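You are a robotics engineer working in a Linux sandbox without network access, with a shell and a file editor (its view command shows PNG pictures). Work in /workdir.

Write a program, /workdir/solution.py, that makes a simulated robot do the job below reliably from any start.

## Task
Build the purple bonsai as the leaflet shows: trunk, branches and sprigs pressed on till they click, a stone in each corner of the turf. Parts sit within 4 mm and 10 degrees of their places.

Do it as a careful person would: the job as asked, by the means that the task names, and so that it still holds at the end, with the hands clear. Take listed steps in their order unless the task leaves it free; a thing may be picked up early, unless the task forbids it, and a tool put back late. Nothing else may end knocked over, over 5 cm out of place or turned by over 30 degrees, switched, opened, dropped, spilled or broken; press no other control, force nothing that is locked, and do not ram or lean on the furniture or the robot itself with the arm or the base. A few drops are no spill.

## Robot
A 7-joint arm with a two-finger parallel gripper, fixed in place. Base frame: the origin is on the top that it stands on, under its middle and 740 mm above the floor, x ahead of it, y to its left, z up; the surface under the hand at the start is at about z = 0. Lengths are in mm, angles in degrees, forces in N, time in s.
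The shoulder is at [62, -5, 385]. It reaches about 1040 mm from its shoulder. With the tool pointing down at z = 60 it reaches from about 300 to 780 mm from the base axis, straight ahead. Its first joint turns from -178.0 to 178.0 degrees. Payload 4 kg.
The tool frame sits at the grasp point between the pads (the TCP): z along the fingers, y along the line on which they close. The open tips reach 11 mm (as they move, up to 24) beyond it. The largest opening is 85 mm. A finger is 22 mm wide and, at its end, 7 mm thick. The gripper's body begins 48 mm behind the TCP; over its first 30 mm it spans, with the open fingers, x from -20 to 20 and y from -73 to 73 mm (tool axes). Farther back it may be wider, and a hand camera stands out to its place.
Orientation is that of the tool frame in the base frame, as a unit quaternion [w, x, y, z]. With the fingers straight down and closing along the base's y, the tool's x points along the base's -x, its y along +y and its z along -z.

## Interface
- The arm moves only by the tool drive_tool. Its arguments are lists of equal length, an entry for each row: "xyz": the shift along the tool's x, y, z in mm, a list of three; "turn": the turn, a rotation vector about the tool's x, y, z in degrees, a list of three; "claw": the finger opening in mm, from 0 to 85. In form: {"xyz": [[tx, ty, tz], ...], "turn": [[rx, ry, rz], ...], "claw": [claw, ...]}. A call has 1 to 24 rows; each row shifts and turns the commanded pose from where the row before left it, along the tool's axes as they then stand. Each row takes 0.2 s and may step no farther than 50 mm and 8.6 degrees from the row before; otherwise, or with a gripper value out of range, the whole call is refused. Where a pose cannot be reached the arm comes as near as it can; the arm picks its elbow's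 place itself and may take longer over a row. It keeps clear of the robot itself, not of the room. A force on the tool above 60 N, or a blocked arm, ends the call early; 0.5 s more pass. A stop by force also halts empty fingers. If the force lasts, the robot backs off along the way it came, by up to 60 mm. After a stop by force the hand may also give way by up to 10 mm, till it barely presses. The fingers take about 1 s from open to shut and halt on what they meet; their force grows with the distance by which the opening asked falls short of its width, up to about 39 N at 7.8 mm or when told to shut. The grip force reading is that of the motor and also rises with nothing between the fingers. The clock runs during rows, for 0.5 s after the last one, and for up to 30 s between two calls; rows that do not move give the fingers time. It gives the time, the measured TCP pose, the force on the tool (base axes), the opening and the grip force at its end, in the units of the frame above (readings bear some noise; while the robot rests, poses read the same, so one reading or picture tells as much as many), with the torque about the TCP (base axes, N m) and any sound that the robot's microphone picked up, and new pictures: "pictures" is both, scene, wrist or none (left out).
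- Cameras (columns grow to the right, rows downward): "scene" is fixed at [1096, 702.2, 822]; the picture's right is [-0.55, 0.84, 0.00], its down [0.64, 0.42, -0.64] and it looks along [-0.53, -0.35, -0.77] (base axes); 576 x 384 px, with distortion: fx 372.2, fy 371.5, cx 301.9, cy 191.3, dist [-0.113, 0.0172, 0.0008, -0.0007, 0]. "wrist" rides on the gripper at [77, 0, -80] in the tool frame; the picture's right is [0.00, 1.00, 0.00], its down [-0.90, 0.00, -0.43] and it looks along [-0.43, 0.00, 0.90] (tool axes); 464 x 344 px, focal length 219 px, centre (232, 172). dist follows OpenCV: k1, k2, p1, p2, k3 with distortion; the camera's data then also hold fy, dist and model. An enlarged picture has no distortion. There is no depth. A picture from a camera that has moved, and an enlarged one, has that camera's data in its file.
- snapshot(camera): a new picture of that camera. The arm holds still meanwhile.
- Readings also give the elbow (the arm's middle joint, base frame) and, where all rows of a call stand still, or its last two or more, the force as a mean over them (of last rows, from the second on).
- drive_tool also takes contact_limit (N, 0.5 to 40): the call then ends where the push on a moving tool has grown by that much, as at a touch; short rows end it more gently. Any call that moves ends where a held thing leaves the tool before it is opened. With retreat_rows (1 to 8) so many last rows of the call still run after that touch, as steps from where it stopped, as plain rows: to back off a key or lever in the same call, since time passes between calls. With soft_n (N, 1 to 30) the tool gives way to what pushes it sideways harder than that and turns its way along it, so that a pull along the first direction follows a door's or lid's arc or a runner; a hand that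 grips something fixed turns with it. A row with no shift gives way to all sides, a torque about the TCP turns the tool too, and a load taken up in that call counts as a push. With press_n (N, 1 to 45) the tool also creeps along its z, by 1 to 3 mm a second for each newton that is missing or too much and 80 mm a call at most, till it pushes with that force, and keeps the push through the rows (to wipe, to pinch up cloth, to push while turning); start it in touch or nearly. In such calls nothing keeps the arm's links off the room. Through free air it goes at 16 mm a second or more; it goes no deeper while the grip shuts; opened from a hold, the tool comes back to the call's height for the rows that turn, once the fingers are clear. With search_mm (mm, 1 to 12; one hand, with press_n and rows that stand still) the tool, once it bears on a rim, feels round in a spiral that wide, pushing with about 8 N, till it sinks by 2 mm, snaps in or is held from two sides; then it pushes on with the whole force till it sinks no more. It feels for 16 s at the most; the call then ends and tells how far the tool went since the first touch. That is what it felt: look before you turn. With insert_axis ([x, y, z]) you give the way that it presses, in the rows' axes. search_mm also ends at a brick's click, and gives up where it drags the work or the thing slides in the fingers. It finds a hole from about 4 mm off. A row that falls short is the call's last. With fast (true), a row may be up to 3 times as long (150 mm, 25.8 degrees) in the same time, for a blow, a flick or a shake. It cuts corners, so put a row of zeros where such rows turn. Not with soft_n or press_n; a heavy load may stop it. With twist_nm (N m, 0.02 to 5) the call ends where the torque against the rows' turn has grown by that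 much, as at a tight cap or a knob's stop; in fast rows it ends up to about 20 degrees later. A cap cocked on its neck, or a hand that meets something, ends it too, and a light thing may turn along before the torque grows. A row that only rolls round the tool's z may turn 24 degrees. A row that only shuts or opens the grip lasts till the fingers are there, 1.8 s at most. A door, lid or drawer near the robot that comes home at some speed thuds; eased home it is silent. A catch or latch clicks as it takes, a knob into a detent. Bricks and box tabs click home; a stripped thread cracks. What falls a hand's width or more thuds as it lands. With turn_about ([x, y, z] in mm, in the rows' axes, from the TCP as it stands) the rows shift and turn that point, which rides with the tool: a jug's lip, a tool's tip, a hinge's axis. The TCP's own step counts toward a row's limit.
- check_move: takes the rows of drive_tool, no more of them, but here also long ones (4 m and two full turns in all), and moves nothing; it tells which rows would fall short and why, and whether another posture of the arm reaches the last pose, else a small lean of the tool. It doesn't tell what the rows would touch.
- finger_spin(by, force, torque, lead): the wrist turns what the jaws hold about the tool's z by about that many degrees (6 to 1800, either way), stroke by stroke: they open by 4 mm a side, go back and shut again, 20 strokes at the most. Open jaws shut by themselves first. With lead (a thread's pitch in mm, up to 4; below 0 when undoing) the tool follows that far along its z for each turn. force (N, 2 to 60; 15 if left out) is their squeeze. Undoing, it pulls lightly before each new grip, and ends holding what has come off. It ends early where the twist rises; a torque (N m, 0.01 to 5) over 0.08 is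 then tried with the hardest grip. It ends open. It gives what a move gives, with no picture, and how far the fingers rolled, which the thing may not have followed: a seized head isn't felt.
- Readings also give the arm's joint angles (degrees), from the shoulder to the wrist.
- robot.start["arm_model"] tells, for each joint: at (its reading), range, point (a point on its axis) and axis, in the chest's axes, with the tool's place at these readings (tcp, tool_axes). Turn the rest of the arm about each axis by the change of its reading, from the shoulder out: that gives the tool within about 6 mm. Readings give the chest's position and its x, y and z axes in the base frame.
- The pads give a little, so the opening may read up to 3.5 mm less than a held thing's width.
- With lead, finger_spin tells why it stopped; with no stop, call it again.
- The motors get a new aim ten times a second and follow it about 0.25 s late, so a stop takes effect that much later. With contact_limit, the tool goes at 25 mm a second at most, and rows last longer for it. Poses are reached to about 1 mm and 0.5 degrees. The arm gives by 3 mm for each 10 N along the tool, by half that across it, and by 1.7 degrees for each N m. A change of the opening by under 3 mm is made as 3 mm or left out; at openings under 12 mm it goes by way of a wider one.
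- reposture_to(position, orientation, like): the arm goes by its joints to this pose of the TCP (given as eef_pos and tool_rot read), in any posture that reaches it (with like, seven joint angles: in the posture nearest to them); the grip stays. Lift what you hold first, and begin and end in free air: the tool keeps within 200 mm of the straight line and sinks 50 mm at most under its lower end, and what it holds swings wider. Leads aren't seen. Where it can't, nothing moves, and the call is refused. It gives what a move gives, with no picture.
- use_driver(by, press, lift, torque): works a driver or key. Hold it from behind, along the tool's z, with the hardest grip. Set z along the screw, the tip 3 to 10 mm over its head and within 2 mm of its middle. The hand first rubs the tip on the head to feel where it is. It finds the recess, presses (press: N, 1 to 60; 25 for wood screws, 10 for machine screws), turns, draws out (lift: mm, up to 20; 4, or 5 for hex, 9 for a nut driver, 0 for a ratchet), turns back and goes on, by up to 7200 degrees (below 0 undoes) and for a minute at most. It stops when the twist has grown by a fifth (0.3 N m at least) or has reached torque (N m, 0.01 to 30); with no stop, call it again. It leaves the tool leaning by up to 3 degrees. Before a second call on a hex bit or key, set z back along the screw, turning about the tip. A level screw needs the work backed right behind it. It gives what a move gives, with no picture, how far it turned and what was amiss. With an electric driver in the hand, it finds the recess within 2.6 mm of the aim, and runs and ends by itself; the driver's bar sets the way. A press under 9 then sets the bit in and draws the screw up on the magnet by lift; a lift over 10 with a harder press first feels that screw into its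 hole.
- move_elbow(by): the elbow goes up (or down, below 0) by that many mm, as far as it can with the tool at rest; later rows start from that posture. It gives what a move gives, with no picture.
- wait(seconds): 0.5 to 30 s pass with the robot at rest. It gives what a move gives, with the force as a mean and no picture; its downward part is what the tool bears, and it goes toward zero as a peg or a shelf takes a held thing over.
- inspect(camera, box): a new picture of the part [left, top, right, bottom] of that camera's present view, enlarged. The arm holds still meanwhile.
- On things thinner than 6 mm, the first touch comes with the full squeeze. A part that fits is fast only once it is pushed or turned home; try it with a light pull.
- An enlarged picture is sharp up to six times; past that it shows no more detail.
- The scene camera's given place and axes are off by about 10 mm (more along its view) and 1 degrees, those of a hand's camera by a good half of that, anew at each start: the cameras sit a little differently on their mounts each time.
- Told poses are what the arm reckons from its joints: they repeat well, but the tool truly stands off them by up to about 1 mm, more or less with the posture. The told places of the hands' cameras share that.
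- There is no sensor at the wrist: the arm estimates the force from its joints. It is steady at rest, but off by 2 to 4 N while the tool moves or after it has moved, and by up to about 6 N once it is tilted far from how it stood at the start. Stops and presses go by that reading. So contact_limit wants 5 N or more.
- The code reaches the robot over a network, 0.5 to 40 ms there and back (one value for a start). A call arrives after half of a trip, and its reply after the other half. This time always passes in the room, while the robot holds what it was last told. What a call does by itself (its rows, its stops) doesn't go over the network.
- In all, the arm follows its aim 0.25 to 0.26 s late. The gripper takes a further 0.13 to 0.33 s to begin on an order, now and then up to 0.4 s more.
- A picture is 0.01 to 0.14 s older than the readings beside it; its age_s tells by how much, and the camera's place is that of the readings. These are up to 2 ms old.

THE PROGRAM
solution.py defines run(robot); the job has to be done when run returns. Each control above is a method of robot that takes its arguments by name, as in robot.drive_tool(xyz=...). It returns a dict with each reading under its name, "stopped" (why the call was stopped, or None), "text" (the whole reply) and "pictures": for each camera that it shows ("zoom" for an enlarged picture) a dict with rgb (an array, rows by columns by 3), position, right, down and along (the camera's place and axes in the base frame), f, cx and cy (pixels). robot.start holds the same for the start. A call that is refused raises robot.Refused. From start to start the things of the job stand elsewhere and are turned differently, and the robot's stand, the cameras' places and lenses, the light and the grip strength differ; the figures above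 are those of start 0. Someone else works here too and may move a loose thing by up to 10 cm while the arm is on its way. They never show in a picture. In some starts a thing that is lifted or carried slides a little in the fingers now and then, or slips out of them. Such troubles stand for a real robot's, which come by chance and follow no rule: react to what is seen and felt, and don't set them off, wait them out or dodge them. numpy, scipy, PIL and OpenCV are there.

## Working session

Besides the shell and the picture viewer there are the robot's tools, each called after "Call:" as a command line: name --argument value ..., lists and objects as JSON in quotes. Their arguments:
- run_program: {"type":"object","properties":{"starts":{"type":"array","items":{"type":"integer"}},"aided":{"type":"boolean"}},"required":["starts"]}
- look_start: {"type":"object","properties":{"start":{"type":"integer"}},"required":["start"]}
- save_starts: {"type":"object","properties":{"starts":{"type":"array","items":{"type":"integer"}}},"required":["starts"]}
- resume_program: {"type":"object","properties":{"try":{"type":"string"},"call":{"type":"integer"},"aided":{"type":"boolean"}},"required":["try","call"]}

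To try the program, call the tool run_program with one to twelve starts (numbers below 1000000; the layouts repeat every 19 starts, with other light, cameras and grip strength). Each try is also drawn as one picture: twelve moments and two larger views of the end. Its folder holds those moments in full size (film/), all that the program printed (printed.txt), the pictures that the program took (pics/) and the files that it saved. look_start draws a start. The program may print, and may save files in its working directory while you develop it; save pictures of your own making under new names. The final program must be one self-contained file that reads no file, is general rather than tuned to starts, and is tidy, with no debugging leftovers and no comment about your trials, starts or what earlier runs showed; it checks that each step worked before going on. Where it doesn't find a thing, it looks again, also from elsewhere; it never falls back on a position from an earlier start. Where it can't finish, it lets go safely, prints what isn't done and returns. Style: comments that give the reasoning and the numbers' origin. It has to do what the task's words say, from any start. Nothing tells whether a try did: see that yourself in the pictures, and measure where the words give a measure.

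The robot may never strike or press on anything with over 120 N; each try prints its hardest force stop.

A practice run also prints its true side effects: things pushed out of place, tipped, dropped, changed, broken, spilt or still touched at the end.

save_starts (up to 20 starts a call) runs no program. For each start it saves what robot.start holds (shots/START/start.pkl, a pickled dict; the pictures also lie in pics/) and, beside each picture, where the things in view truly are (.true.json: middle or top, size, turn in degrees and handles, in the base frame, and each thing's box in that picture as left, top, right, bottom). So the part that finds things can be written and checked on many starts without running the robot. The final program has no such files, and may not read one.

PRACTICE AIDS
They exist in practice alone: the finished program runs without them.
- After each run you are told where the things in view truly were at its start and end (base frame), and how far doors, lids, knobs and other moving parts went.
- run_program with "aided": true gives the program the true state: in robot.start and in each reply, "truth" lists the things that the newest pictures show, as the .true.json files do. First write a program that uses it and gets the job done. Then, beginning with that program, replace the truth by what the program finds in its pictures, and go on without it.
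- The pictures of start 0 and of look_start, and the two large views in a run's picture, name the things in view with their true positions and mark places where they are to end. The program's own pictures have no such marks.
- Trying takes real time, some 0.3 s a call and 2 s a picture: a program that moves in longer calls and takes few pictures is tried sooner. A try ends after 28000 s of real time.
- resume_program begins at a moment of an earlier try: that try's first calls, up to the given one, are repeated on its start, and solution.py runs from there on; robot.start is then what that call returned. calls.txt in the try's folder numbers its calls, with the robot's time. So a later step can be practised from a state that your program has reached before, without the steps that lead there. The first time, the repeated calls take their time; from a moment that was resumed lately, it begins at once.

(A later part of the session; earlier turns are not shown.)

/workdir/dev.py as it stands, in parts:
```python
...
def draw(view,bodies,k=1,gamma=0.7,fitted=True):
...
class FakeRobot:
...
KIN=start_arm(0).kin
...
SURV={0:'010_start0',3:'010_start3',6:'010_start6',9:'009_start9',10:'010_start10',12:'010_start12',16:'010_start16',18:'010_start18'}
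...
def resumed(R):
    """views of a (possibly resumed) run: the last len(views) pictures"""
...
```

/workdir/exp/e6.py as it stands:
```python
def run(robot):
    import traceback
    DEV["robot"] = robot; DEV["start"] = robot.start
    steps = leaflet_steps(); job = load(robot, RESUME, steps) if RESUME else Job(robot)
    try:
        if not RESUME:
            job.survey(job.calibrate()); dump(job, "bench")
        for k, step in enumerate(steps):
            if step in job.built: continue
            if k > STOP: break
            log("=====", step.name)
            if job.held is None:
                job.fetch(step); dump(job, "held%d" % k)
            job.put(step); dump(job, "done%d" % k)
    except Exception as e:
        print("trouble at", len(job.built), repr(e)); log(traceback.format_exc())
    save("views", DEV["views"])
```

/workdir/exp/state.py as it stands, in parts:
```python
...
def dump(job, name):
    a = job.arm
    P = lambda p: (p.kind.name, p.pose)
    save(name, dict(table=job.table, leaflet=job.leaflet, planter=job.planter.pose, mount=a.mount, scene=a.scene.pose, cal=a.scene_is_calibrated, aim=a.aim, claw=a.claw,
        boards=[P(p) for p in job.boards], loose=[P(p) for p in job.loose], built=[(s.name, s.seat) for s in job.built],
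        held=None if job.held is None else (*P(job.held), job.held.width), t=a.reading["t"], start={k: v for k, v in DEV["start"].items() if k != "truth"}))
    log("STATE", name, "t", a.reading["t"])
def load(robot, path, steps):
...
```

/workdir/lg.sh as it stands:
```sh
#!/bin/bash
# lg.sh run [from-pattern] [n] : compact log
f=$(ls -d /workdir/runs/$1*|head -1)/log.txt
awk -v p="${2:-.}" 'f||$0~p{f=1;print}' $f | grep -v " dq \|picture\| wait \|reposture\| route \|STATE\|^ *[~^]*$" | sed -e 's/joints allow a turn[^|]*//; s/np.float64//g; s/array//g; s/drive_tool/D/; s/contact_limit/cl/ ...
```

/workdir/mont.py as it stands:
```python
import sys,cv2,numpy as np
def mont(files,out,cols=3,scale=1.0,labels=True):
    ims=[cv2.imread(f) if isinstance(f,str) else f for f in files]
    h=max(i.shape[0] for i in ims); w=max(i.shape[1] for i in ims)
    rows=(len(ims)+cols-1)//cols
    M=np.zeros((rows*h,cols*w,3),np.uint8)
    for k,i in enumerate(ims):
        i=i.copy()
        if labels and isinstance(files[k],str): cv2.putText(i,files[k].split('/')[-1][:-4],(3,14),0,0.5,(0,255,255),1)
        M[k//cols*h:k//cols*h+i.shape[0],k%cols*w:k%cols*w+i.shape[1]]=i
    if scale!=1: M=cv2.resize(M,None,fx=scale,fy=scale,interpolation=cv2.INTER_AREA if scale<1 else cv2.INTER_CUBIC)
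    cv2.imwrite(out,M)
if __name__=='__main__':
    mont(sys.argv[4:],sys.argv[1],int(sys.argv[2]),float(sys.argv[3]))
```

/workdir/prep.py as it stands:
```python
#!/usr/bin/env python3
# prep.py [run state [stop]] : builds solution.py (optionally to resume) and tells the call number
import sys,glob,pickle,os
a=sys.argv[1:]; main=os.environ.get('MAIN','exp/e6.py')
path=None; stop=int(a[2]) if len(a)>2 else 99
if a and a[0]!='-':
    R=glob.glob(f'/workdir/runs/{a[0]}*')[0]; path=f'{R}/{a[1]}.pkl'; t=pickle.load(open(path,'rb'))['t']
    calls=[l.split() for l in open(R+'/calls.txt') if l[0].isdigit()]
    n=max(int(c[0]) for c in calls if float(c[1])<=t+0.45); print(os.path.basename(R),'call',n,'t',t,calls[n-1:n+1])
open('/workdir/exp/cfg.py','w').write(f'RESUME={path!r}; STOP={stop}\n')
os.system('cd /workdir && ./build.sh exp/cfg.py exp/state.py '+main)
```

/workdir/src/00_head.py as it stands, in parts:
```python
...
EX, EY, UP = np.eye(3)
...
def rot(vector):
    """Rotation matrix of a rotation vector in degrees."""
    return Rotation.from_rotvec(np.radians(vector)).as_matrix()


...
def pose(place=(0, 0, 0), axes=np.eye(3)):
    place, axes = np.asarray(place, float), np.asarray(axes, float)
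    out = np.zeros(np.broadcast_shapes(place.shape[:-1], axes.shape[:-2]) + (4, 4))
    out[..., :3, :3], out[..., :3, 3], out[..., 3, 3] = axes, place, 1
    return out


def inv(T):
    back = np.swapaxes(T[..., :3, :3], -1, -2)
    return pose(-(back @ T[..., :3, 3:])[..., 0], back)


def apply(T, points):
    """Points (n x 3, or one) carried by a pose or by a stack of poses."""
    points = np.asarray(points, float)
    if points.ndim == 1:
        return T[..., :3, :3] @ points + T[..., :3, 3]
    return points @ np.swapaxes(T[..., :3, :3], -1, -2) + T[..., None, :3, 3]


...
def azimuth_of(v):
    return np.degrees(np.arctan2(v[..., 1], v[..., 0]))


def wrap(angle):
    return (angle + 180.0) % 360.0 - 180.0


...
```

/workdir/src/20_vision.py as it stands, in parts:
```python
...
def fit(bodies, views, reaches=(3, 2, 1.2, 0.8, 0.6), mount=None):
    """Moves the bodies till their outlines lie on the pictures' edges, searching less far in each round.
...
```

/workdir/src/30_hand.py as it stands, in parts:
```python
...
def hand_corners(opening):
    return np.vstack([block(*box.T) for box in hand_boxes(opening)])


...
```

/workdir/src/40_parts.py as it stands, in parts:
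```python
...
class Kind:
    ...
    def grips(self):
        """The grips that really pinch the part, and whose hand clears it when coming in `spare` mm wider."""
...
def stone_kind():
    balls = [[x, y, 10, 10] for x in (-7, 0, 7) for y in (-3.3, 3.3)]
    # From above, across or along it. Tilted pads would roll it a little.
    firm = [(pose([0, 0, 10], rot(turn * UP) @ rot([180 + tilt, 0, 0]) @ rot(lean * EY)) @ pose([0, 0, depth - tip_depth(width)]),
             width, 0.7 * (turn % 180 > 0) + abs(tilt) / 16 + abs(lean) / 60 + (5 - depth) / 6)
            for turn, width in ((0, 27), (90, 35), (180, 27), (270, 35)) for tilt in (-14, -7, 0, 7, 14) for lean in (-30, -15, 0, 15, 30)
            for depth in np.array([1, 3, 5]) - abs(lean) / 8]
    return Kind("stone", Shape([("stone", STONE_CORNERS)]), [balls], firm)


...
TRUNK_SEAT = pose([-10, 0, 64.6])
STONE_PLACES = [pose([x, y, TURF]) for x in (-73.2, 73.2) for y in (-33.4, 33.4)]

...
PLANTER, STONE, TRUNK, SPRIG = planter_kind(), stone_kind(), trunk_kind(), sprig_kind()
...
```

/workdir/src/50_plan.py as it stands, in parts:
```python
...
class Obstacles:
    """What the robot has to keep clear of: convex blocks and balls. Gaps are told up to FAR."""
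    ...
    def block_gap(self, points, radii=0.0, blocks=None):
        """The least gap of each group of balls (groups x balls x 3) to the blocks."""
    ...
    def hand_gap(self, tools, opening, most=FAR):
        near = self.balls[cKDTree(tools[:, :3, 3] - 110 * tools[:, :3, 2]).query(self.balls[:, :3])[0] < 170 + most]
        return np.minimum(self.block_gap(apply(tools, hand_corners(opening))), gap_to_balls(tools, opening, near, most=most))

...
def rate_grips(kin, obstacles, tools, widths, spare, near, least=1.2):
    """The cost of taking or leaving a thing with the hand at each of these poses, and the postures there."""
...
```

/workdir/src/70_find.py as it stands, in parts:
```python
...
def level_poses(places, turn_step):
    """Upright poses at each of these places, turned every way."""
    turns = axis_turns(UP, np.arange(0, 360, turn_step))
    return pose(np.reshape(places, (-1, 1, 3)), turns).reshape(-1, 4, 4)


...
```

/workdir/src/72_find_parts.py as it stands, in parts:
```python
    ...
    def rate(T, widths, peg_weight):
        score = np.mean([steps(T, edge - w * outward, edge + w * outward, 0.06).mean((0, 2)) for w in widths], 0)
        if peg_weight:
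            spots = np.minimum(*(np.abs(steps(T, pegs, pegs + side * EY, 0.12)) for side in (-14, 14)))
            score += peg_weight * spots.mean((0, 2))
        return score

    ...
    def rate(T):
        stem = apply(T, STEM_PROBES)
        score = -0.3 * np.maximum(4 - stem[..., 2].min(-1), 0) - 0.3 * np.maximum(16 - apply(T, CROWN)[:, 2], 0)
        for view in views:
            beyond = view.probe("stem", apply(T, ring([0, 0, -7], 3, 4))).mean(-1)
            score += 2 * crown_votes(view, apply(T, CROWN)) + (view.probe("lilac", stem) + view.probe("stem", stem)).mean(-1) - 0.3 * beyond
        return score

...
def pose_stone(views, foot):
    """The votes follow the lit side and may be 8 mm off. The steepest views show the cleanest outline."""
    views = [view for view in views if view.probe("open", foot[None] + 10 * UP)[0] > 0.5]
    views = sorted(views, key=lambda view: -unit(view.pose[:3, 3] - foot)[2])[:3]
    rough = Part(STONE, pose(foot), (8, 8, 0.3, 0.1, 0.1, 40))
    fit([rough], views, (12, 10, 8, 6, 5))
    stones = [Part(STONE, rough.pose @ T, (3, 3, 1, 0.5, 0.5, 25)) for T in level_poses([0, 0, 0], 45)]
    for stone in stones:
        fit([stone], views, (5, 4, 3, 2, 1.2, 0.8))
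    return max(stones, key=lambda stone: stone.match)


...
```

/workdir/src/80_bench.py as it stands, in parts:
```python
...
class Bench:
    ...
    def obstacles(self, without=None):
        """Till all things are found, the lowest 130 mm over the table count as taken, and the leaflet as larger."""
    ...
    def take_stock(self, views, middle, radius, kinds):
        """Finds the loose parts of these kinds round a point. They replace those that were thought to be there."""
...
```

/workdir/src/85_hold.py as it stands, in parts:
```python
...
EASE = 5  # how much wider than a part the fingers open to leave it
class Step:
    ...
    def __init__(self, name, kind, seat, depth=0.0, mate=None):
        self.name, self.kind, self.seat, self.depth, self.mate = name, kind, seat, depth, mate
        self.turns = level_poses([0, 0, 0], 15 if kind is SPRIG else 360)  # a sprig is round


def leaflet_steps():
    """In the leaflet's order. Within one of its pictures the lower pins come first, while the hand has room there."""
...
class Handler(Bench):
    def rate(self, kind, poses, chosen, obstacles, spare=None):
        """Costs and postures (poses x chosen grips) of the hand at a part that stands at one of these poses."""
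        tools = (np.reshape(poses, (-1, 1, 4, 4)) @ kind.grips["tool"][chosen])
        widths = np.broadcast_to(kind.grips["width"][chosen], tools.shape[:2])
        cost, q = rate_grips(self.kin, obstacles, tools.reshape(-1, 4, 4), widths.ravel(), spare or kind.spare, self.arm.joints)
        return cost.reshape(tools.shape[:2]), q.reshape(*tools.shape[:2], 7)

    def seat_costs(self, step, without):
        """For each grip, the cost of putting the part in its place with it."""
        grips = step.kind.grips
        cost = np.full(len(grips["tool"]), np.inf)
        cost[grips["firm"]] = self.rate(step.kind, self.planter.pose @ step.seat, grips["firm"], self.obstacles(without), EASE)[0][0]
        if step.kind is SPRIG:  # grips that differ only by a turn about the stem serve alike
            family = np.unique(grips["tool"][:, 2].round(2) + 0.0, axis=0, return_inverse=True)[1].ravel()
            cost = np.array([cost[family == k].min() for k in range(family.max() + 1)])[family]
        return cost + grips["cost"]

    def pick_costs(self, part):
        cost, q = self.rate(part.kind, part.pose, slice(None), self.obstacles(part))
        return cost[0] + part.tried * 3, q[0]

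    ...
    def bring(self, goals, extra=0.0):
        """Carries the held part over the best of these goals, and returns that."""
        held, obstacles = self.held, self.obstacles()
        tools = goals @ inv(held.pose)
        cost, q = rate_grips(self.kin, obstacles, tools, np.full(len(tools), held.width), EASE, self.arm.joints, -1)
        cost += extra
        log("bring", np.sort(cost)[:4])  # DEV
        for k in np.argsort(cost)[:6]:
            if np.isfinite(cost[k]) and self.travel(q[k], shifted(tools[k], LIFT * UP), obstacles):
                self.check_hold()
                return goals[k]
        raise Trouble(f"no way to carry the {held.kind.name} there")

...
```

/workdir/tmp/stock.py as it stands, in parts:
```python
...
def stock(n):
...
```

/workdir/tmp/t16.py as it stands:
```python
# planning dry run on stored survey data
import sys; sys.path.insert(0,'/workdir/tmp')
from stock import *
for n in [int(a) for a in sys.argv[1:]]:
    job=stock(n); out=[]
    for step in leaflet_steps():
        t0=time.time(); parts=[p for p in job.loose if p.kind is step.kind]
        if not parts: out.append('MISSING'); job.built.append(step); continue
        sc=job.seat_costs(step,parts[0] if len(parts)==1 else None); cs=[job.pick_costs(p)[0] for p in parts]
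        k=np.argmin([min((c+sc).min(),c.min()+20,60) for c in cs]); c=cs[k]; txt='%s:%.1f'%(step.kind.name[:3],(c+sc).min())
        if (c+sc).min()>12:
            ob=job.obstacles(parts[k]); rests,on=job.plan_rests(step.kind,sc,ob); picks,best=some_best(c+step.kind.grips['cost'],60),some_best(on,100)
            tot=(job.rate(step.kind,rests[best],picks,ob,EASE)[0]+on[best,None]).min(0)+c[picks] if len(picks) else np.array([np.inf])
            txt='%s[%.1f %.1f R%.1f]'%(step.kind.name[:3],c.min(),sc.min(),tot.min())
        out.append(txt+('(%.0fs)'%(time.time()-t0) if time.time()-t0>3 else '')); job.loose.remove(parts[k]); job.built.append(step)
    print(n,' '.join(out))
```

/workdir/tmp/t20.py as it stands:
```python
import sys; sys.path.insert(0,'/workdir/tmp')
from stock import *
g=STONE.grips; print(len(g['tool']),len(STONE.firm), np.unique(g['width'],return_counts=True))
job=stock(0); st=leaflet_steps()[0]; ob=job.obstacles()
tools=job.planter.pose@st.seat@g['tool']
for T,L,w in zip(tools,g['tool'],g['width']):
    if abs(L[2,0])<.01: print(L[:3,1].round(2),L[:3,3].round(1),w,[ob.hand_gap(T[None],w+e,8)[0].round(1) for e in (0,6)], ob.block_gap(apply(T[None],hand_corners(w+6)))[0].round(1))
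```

```bash
cd /workdir && ./lg.sh 015 "stone 1" 6 | grep grip; python3 - <<'E'
p='src/40_parts.py'; s=open(p).read()
s=s.replace("np.array([1, 3, 5]) - abs(lean) / 8","np.array([4, 6]) - abs(lean) / 12").replace("(5 - depth) / 6)","(6 - depth) / 4)").replace("(-14, -7, 0, 7, 14)","(-18, -12, 0, 12, 18)")
open(p,'w').write(s)
E
python3 tmp/t20.py | sed 's/np.float64//g' | head -20
```

```text
 13 grip 216 cost 2.9 width 27.0 z in part [-0. -0.2 -1. ] at [ 0. 5.6 32.4] z [-0.1 -0.2 -1. ]
200 200 (array([27., 35.]), array([100, 100]))
[ 0.   -0.95  0.31] [ 0.   6.2 29.1] 27.0 [(1.0), (0.6)] 0.6
[ 0.   -0.95  0.31] [ 0.   5.6 27.2] 27.0 [(-0.9), (-1.3)] -1.3
[ 0.   -0.98  0.21] [ 0.   4.2 29.6] 27.0 [(2.0), (1.0)] 2.8
[ 0.   -0.98  0.21] [ 0.   3.8 27.6] 27.0 [(1.0), (0.0)] 0.8
[ 0. -1.  0.] [ 0.  0. 30.] 27.0 [(0.0), (-3.0)] 7.5
[ 0. -1.  0.] [ 0.  0. 28.] 27.0 [(0.0), (-3.0)] 5.5
[ 0.   -0.98 -0.21] [ 0.  -4.2 29.6] 27.0 [(-2.0), (-4.0)] 2.8
[ 0.   -0.98 -0.21] [ 0.  -3.8 27.6] 27.0 [(-3.0), (-6.0)] 0.8
[ 0.   -0.95 -0.31] [ 0.  -6.2 29.1] 27.0 [(-3.0), (-6.0)] 0.6
[ 0.   -0.95 -0.31] [ 0.  -5.6 27.2] 27.0 [(-3.0), (-6.0)] -1.3
[ 0.95 -0.    0.31] [-6.   0.  28.4] 35.0 [(-2.0), (-5.0)] -0.5
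[ 0.95 -0.    0.31] [-5.4  0.  26.5] 35.0 [(-2.1), (-5.0)] -2.4
[ 0.98 -0.    0.21] [-4.   0.  28.9] 35.0 [(-1.0), (-4.0)] 2.2
[ 0.98 -0.    0.21] [-3.6  0.  26.9] 35.0 [(-2.0), (-5.0)] 0.2
[ 1. -0.  0.] [-0.   0.  29.3] 35.0 [(1.0), (-1.0)] 7.7
[ 1. -0.  0.] [-0.   0.  27.3] 35.0 [(0.0), (-1.0)] 5.7
[ 0.98 -0.   -0.21] [ 4.  -0.  28.9] 35.0 [(2.1), (2.2)] 2.2
[ 0.98 -0.   -0.21] [ 3.6 -0.  26.9] 35.0 [(0.1), (0.2)] 0.2
[ 0.95 -0.   -0.31] [ 6.  -0.  28.4] 35.0 [(-0.2), (-0.5)] -0.5
```

```bash
cd /workdir && python3 - <<'E'
p='src/40_parts.py'; s=open(p).read()
s=s.replace("np.array([4, 6]) - abs(lean) / 12","np.array([4, 5.5]) - abs(lean) / 15").replace("(6 - depth) / 4)","(5.5 - depth) / 3)").replace("(-18, -12, 0, 12, 18)","(-12, -6, 0, 6, 12)")
s=s.replace("for x in (-73.2, 73.2) for y in (-33.4, 33.4)]","for x in (-74, 74) for y in (-34, 34)]")
open(p,'w').write(s)
p='src/72_find_parts.py'; s=open(p).read()
s=s.replace("(3, 3, 1, 0.5, 0.5, 25))","(3, 3, 0.1, 0.3, 0.3, 25))").replace("(8, 8, 0.3, 0.1, 0.1, 40)","(8, 8, 0.1, 0.1, 0.1, 40)")
open(p,'w').write(s)
p='src/85_hold.py'; s=open(p).read()
s=s.replace('''        self.turns = level_poses([0, 0, 0], 15 if kind is SPRIG else 360)  # a sprig is round
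''','''        self.turns = level_poses([0, 0, 0], 15 if kind is SPRIG else 360)  # a sprig is round
        if kind is STONE:  # a finger just fits between it and the rim if it sits 1.6 mm farther from that side
            self.turns = pose(-1.6 * np.sign(seat[:3, 3]) * [EX, EY])
''')
s=s.replace('''        cost[grips["firm"]] = self.rate(step.kind, self.planter.pose @ step.seat, grips["firm"], self.obstacles(without), EASE)[0][0]
''','''        seats = self.planter.pose @ step.seat @ (step.turns if step.kind is STONE else np.eye(4))
        cost[grips["firm"]] = self.rate(step.kind, seats, grips["firm"], self.obstacles(without), EASE, 0 if step.kind is STONE else 1.2)[0].min(0)
''')
s=s.replace("def rate(self, kind, poses, chosen, obstacles, spare=None):","def rate(self, kind, poses, chosen, obstacles, spare=None, least=1.2):").replace("spare or kind.spare, self.arm.joints)","spare or kind.spare, self.arm.joints, least)")
s=s.replace("EASE, self.arm.joints, -1)","EASE, self.arm.joints, -1.5)")
open(p,'w').write(s)
E
python3 tmp/t16.py 0 3 | cut -c1-120;  ./prep.py 015 done0 4
```

```text
0 sto:6.2 sto:5.9 sto:6.4 sto:6.1 tru[1.0 1.5 R9.9] lon[0.9 1.2 R3.5] sho:1.9 for[0.8 1.0 R3.5] spr:1.4 spr:2.1 spr:2.2 
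3 sto:6.0 sto:5.7 sto:6.3 sto[1.6 3.8 R10.0] tru[inf 1.3 Rinf] lon[0.7 1.0 R3.1] sho[0.7 0.9 R3.3] for[0.7 1.0 R3.4] spr
1980 solution.py
015_start0 call 81 t 133.3 [['81', '133.4', 's', 'inspect'], ['82', '139.8', 's', 'reposture_to']]
```

Call:
resume_program --try "015_start0" --call 81 --aided true

```text
start 0: the program ran to its end; ended at 250 s after 72 calls; force stops 0; side effects: none; picture: runs/017_start0/film.png
truly, at the start (base frame, mm): tree planter middle [520.0, 240.0, 41.0], turned 180.0 degrees; marble stone middle [475.0, 112.0, 10.0], turned 51.0 degrees; marble stone middle [510.0, 390.0, 10.0], turned -35.0 degrees; marble stone middle [563.0, 132.0, 10.0], turned 49.0 degrees; marble stone middle [377.0, 359.0, 10.0], turned -33.0 degrees; wrapped trunk middle [884.0, 372.0, 45.0], turned -109.0 degrees; long branch middle [885.0, 226.0, 50.0], turned -174.0 degrees; short branch middle [598.0, 395.0, 26.0], turned -100.0 degrees; forked branch middle [732.0, 135.0, 23.0], turned 127.0 degrees; round sprig middle [43.0, 350.0, 21.0], turned 30.0 degrees; round sprig middle [343.0, 189.0, 21.0], turned 171.0 degrees; round sprig middle [76.0, 444.0, 21.0], turned -176.0 degrees; round sprig middle [358.0, 291.0, 21.0], turned -80.0 degrees; round sprig middle [220.0, 317.0, 44.0], turned 180.0 degrees; round sprig middle [379.0, 436.0, 21.0], turned -139.0 degrees; round sprig middle [263.0, 455.0, 21.0], turned 144.0 degrees
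truly, at the end (base frame, mm): tree planter middle [520.0, 240.0, 41.0], turned 180.0 degrees; marble stone middle [592.0, 207.0, 66.0], turned 171.0 degrees; marble stone middle [444.0, 273.0, 66.0], turned 180.0 degrees; marble stone middle [563.0, 132.0, 10.0], turned 49.0 degrees; marble stone middle [593.0, 273.0, 66.0], turned -180.0 degrees; wrapped trunk middle [884.0, 372.0, 45.0], turned -109.0 degrees; long branch middle [885.0, 226.0, 50.0], turned -174.0 degrees; short branch middle [598.0, 395.0, 26.0], turned -100.0 degrees; forked branch middle [732.0, 135.0, 23.0], turned 127.0 degrees; round sprig middle [43.0, 350.0, 21.0], turned 30.0 degrees; round sprig middle [343.0, 189.0, 21.0], turned 171.0 degrees; round sprig middle [76.0, 444.0, 21.0], turned -176.0 degrees; round sprig middle [358.0, 291.0, 21.0], turned -80.0 degrees; round sprig middle [220.0, 317.0, 44.0], turned 180.0 degrees; round sprig middle [379.0, 436.0, 21.0], turned -139.0 degrees; round sprig middle [263.0, 455.0, 21.0], turned 144.0 degrees
trouble at 3 Trouble('the stone is out of reach')
```

```bash
cd /workdir && ./lg.sh 017 "stone 2" 80 | grep -v " D {} \|truth \[(\[475" | cut -c1-210 | head -42
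```

```text
 0 ===== stone 2
 0 ranks [ 5.3 20.4 21.5]
 9 stock [('stone', 475, 113, 10, 0)] 17
 9 pick 24 seat 14 both 2 best 6.1
 14 grip 104 cost 6.1 width 27.0 z in part [ 0. 0.2 -1. ] at [-0. -4.2 29.6] z [-0.2 0.1 -1. ]
 14 sharpened ((0.2720256365198482), (0.3621256967190974)) match 0.91 [475.1 113.4 0. ] [ 0.6 0.8 -0. ] [-0. 0. 1.]
 16 D {'cl': 7} -> t166 [477.8, 110.5, 29.2] F[0.2, 0.2, -0.7] w38.8 
 19 D {'cl': 25} -> t171 [478.6, 110.4, 69.7] F[0.8, 0.8, -1.9] w27.6 
 20 in hand [ 0.3 0.3 -0.6] [ 1.5 5.8 -1. ] match 0.92 103 [0.7 0.1 0.8 0.8 0.9 0.6]
 20 bring [4. 4.4]
 27 planter moved [-0.9 0.1 -0. ] 0.19082222911446886 match 0.55 80
 28 line up: held [ 1.1 -0.3 0.6] [-0.6 0.3 0.1] match 0.73 59 target [-0.3 0.3 -0. ] match 0.31 70
 28 truth [([595.0, 207.0, 72.0], 171.0, 8)] ('mine', ([593.2, 208. , 62.7]), [-1.0, -0.0, -0.0], [-0.0, 0.01, 1.0])
 30 D {'cl': 5} -> t183 [593.5, 213.5, 87.3] F[0.6, -0.6, 1.8] w25.5 | stopped in row 4: the force on the tool changed by as much as was asked; the commanded pose now lies on the row's line, as far along as the
 31 touch at [0.1 0.4 2.1]
 34 truth [([592.0, 207.0, 66.0], 171.0, 0)] ('mine', ([592. , 208.1, 55.7]), [-1.0, -0.0, 0.0], [0.0, -0.0, 1.0])
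 34 ===== stone 3
 34 ranks [ 7.1 21.6]
 42 stock [('stone', 508, 391, 10, 0)] 16
 42 pick 53 seat 14 both 2 best 6.4
 45 grip 144 cost 6.4 width 27.0 z in part [-0. -0.2 -1. ] at [ 0. 4.2 29.6] z [-0.1 -0.2 -1. ]
 46 sharpened ((0.8488343036705733), (0.9309661381364217)) match 0.92 [508.8 390.3 0.1] [ 0.8 -0.6 -0. ] [0. 0. 1.]
 46 truth [([592.0, 207.0, 66.0], 171.0, 0), ([510.0, 390.0, 10.0], -35.0, 0), ([563.0, 132.0, 10.0], 49.0, 0), ([593.0, 273.0, 66.0], -180.0, 0)] 
 47 D {'cl': 7} -> t214 [511.6, 393.8, 29.8] F[1.6, -0.4, 1.3] w39.2 
 50 D {'cl': 25} -> t219 [511.1, 393.9, 69.8] F[1.3, -0.2, -0.9] w25.5 
 51 in hand [-0. 0.2 -0.9] [ 1.2 7.7 -1.8] match 0.98 83 [0.7 0.1 0.8 0.8 1.1 0.8]
 51 truth [([510.0, 390.0, 50.0], -37.0, 0)] ('mine', ([508.7, 390.8, 40.7]), [0.81, -0.57, -0.14], [0.13, -0.06, 0.99])
 51 bring [4.5 5.7]
 59 planter moved [-0.1 -0.1 0. ] 0.07293548233925727 match 0.81 270
 61 line up: held [-0.2 0.2 -0.1] [-0.1 -0. 0. ] match 0.54 26 target [ 0. 0. -0.] match 0.00 0
 61 truth [([446.0, 272.0, 73.0], 179.0, 8)] ('mine', ([444. , 272.1, 63.8]), [-1.0, -0.0, -0.0], [-0.0, -0.0, 1.0])
 63 D {'cl': 5} -> t233 [447.8, 270.4, 86.1] F[-0.7, 1.8, 0.2] w25.5 | stopped in row 4: the force on the tool changed by as much as was asked; the commanded pose now lies on the row's line, as far along as the
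 64 touch at [0.3 0.4 1.6]
 67 truth [([444.0, 273.0, 66.0], 180.0, 0)] ('mine', ([443.8, 272.6, 55.9]), [-1.0, -0.0, 0.0], [0.0, -0.0, 1.0])
 67 ===== stone 4
 67 ranks [21.5]
 74 stock [('stone', 561, 133, 10, 0)] 15
 74 pick 0 seat 14 both 0 best inf
 74 regrasp inf 60
 74 Traceback (most recent call last):
 File "solution.py", line 1976, in run
 job.fetch(step); dump(job, "held%d" % k)
```

```bash
cd /workdir && cat >> dev.py <<'E'
exec(open('/workdir/exp/state.py').read(),globals())
def loadjob(R,name):
    R=glob.glob(f'/workdir/runs/{R}*')[0]; S=pickle.load(open(f'{R}/{name}.pkl','rb')); steps=leaflet_steps()
    return load(FakeRobot(S.get('reading',S['start'])),f'{R}/{name}.pkl',steps),steps
def show(im,k=2):
    m=(im==(255,255,0)).all(-1); im[cv2.dilate(m.astype(np.uint8),np.ones((k,k)))>0]=(255,255,0); return im
E
sed -i 's/t=a.reading\["t"\], start=/t=a.reading["t"], reading={k: v for k, v in a.reading.items() if k not in ("truth", "pictures")}, start=/' exp/state.py
cat > tmp/t26.py <<'E'
import sys; sys.path.insert(0,'/workdir')
from dev import *
job,steps=loadjob('017','done2'); V=resumed('017'); n=len(V.tags); print(V.tags)
p=[p for p in job.loose if p.kind is STONE][0]; print(p.pose[:3,3],azimuth_of(p.pose[:3,0]),np.isfinite(job.pick_costs(p)[0]).sum())
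f=job.take_stock([V[n-1],V[n]],p.middle,STONE.reach+40,{SPRIG,STONE}); p=f[0]; fit([p],p.views); print(p.pose[:3,3],azimuth_of(p.pose[:3,0]),p.match,np.isfinite(job.pick_costs(p)[0]).sum())
g=STONE.grips; ob=job.obstacles(p); tools=p.pose@g['tool']
for T,L,w in zip(tools,g['tool'],g['width']):
    if L[2,2]<-.999: print(L[:3,1].round(2),w,[ob.hand_gap(T[None]@pose([0,0,-b]),w+12,8)[0].round(1) for b in (0,20,45,70)], ob.block_gap(apply(T[None],hand_corners(w+12)))[0].round(1))
mont([show(draw(V[k],[p] if k>n-2 else [])) for k in (4,6,13,n-1,n)],'tmp/m.png',5,.65)
E
python3 tmp/t26.py | sed 's/np.float64//g'
```

```text
['locate', 'locate', 'before', 'held', 'planter', 'lineup', 'after', 'locate', 'locate', 'before', 'held', 'planter', 'lineup', 'after', 'locate', 'locate']
[563.04 131.     0.67] 60.81810079327205 12
[561.47 132.83  -0.03] 48.30845965592342 0.9243697478991597 0
[ 0. -1.  0.] 27.0 [(-6.0), (-4.0), (8.0), (8.0)] -0.8
[ 0. -1.  0.] 27.0 [(-6.0), (-4.0), (8.0), (8.0)] -0.8
[ 1. -0.  0.] 35.0 [(-6.9), (-4.0), (4.0), (8.0)] -6.9
[ 1. -0.  0.] 35.0 [(-6.9), (-4.0), (4.0), (8.0)] -6.9
[0. 1. 0.] 27.0 [(-6.0), (-4.0), (8.0), (8.0)] -0.8
[0. 1. 0.] 27.0 [(-6.0), (-4.0), (8.0), (8.0)] -0.8
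[-1.  0.  0.] 35.0 [(-6.9), (-4.0), (4.0), (8.0)] -6.9
[-1.  0.  0.] 35.0 [(-6.9), (-4.0), (4.0), (8.0)] -6.9
```

View /workdir/tmp/m.png

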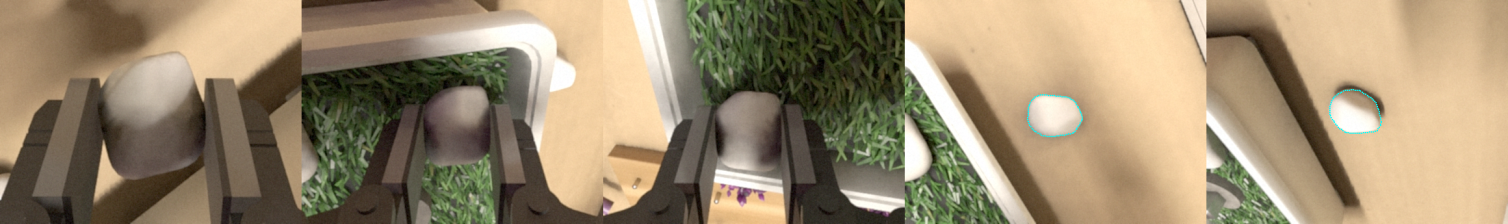

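```bash
cd /workdir && cat > tmp/t18.py <<'E'
import sys; sys.path.insert(0,'/workdir/tmp')
from stock import *
from collections import Counter
g=TRUNK.grips; Z=g['tool'][:,:3,2]; az=np.round(azimuth_of(-Z)/30)*30%360; el=np.round(np.degrees(np.arcsin(np.clip(-Z[:,2],-1,1)))/15)*15; h=np.round(apply(g['tool'],[0,0,16])[:,2]/20)*20
def summ(rows): return ' '.join('%d:%s'%(a,','.join('%d'%e for e in np.unique(el[rows&(az==a)]))) for a in np.unique(az[rows]))
ob=Obstacles([np.float32([[0,0,1,0]])],[np.array([[0,0,-500,1.]])])
for R in TRUNK.rests:
    c=np.min([rate_grips(KIN,ob,pose([550,0,0],rot(a*UP))@R@g['tool'],g['width'],12,np.zeros(7))[0] for a in range(0,360,60)],0); ok=np.isfinite(c)&g['firm']
    print(R[2,:3].round(2),'| low',summ(ok&(h<50)),'| high',summ(ok&(h>50)), '| cheap',summ(ok&(h>50)&(c<2.5)))
for n in SURV:
    job=stock(n); steps=leaflet_steps(); job.built=steps[:4]; job.loose=[p for p in job.loose if p.kind not in (STONE,TRUNK)]
    sc=job.seat_costs(steps[4],None); L=apply(inv(job.planter.pose),job.leaflet[:3,3]); print(n,'leaflet',L[:2].round(),round(wrap(azimuth_of(job.leaflet[:3,0])-azimuth_of(job.planter.pose[:3,0]))),'robot',apply(inv(job.planter.pose),[62,0,0])[:2].round(),summ(np.isfinite(sc)))
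E
python3 tmp/t18.py
```

```text
[-0.6  -0.75  0.27] | low 210:-45,-30,-15 240:-45,-30,-15,0 | high 0:75 150:-15,15,30,45,60 180:-30,-15,0,15,30,45,60,75 210:-45,-30,-15,0,15,30,45,60,75 240:-45,-30,-15,0,15,30,45,75 270:-45,-30,-15,0,15,30,45 300:-30,-15,0,15,30,45,75 330:75 | cheap 0:75 150:-15,30,45,60 180:-30,-15,0,15,30,45,60,75 210:-45,-30,-15,0,15,30,45,60,75 240:-45,-30,-15,0,15,30,45,75 270:-45,-30,-15,0,15,30,45 300:-30,-15,0,15,30,45,75 330:75
[-0.14  0.99  0.01] | low 90:-45 | high  | cheap 
[ 0.54 -0.78  0.31] | low 0:15 270:-45,-30 300:-45,-30,-15,0,15 330:-30,-15,0,15 | high 0:-15,0,15,30,45,60,75 30:-15,15,30,45,60 180:75 210:0,15,30,45,60,75 240:-45,-30,-15,0,15,30,45,75 270:-45,-30,-15,0,15,30,45 300:-45,-30,-15,0,15,30,45,60,75 330:-15,0,15,30,45,60,75 | cheap 0:-15,0,15,30,45,60,75 30:-15,15,30,45,60 180:75 210:15,30,60,75 240:-30,-15,0,15,30,45,75 270:-45,-30,-15,0,15,30,45 300:-45,-30,-15,0,15,30,45,60,75 330:-15,0,15,30,45,60,75
[ 0.09 -0.93  0.37] | low 270:-45,-30 300:-30,-15,15 | high 0:-15,0,15,30,45,60,75 30:45,60 150:60 180:0,15,30,45,60,75 210:-45,-30,-15,0,15,30,45,60,75 240:-45,-30,-15,0,15,30,45,75 270:-45,-30,-15,0,15,30,45 300:-45,-30,-15,0,15,30,45,60,75 330:-15,0,15,30,45,60,75 | cheap 0:-15,0,15,30,45,60,75 30:45,60 150:60 180:0,30,45,60,75 210:-45,-30,-15,0,15,30,45,60,75 240:-45,-30,-15,0,15,30,45,75 270:-45,-30,-15,0,15,30,45 300:-45,-30,-15,0,15,30,45,60,75 330:-15,0,15,30,45,60,75
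0 leaflet [-14. 207.] -2 robot [456. 242.] 0:0,15,30,45,60,75 30:45,60 60:30,45,60 90:15,30,45,60 120:15,30,45,60 150:45 180:75 210:60,75 240:75 270:30,45 300:-15,0,15,30,45,60,75 330:-15,0,15,30,45,60,75
3 leaflet [216. -41.] -91 robot [ 217. -516.] 0:30,45,60,75 30:15,30,45,60 60:60 180:45,60,75 210:-15,0,15,30,45,60,75 240:-15,0,15,30,45,75 270:-15,0,15,30,45 300:0,30,45,60,75 330:15,30,45,60,75
6 leaflet [-56. 201.] 0 robot [476. 196.] 0:-15,0,15,30,45,60,75 30:-15,45,60 60:30,45,60 90:30,45,60 120:15,30,45,60 150:45 180:75 210:60,75 240:75 270:15,30,45 300:-15,0,15,30,45,60,75 330:-15,0,15,30,45,60,75
9 leaflet [212.  77.] -82 robot [ 309. -323.] 0:30,45,60,75 30:15,30,45,60 60:30,45,60 90:30,45,60 120:60 150:60 180:45,60,75 210:0,15,30,45,60,75 240:-15,0,15,30,45,75 270:-15,0,15,30,45 300:75 330:45,60,75
10 leaflet [ -8. 196.] 2 robot [458. 142.] 0:0,45,60,75 30:45,60 60:30,45,60 90:30,45,60 120:15,30,45,60 150:45,60 180:75 210:60,75 240:75 270:15,30,45 300:-15,0,15,30,45,60,75 330:-15,0,15,30,45,60,75
12 leaflet [ 13. 215.] -2 robot [457. 241.] 0:-15,0,15,30,45,60,75 30:45,60 60:30,45,60 90:15,30,45,60 120:15,30,45,60 150:45 180:75 210:60,75 240:75 270:30,45 300:-15,0,15,30,45,60,75 330:-15,0,15,30,45,60,75
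16 leaflet [ 93. 211.] -2 robot [460. 237.] 0:-15,0,15,30,45,60,75 30:45,60 60:30,45,60 90:30,45,60 120:15,30,45,60 150:45 180:75 210:60,75 240:75 270:30,45 300:-15,0,15,30,45,60,75 330:-15,0,15,30,45,60,75
18 leaflet [192. -23.] -74 robot [ 312. -438.] 0:30,45,60,75 30:30,45,60 60:30,45,60 180:45,60,75 210:15,30,45,60,75 240:0,15,30,45,75 270:15,30,45 300:45,60,75 330:15,30,45,60,75
```

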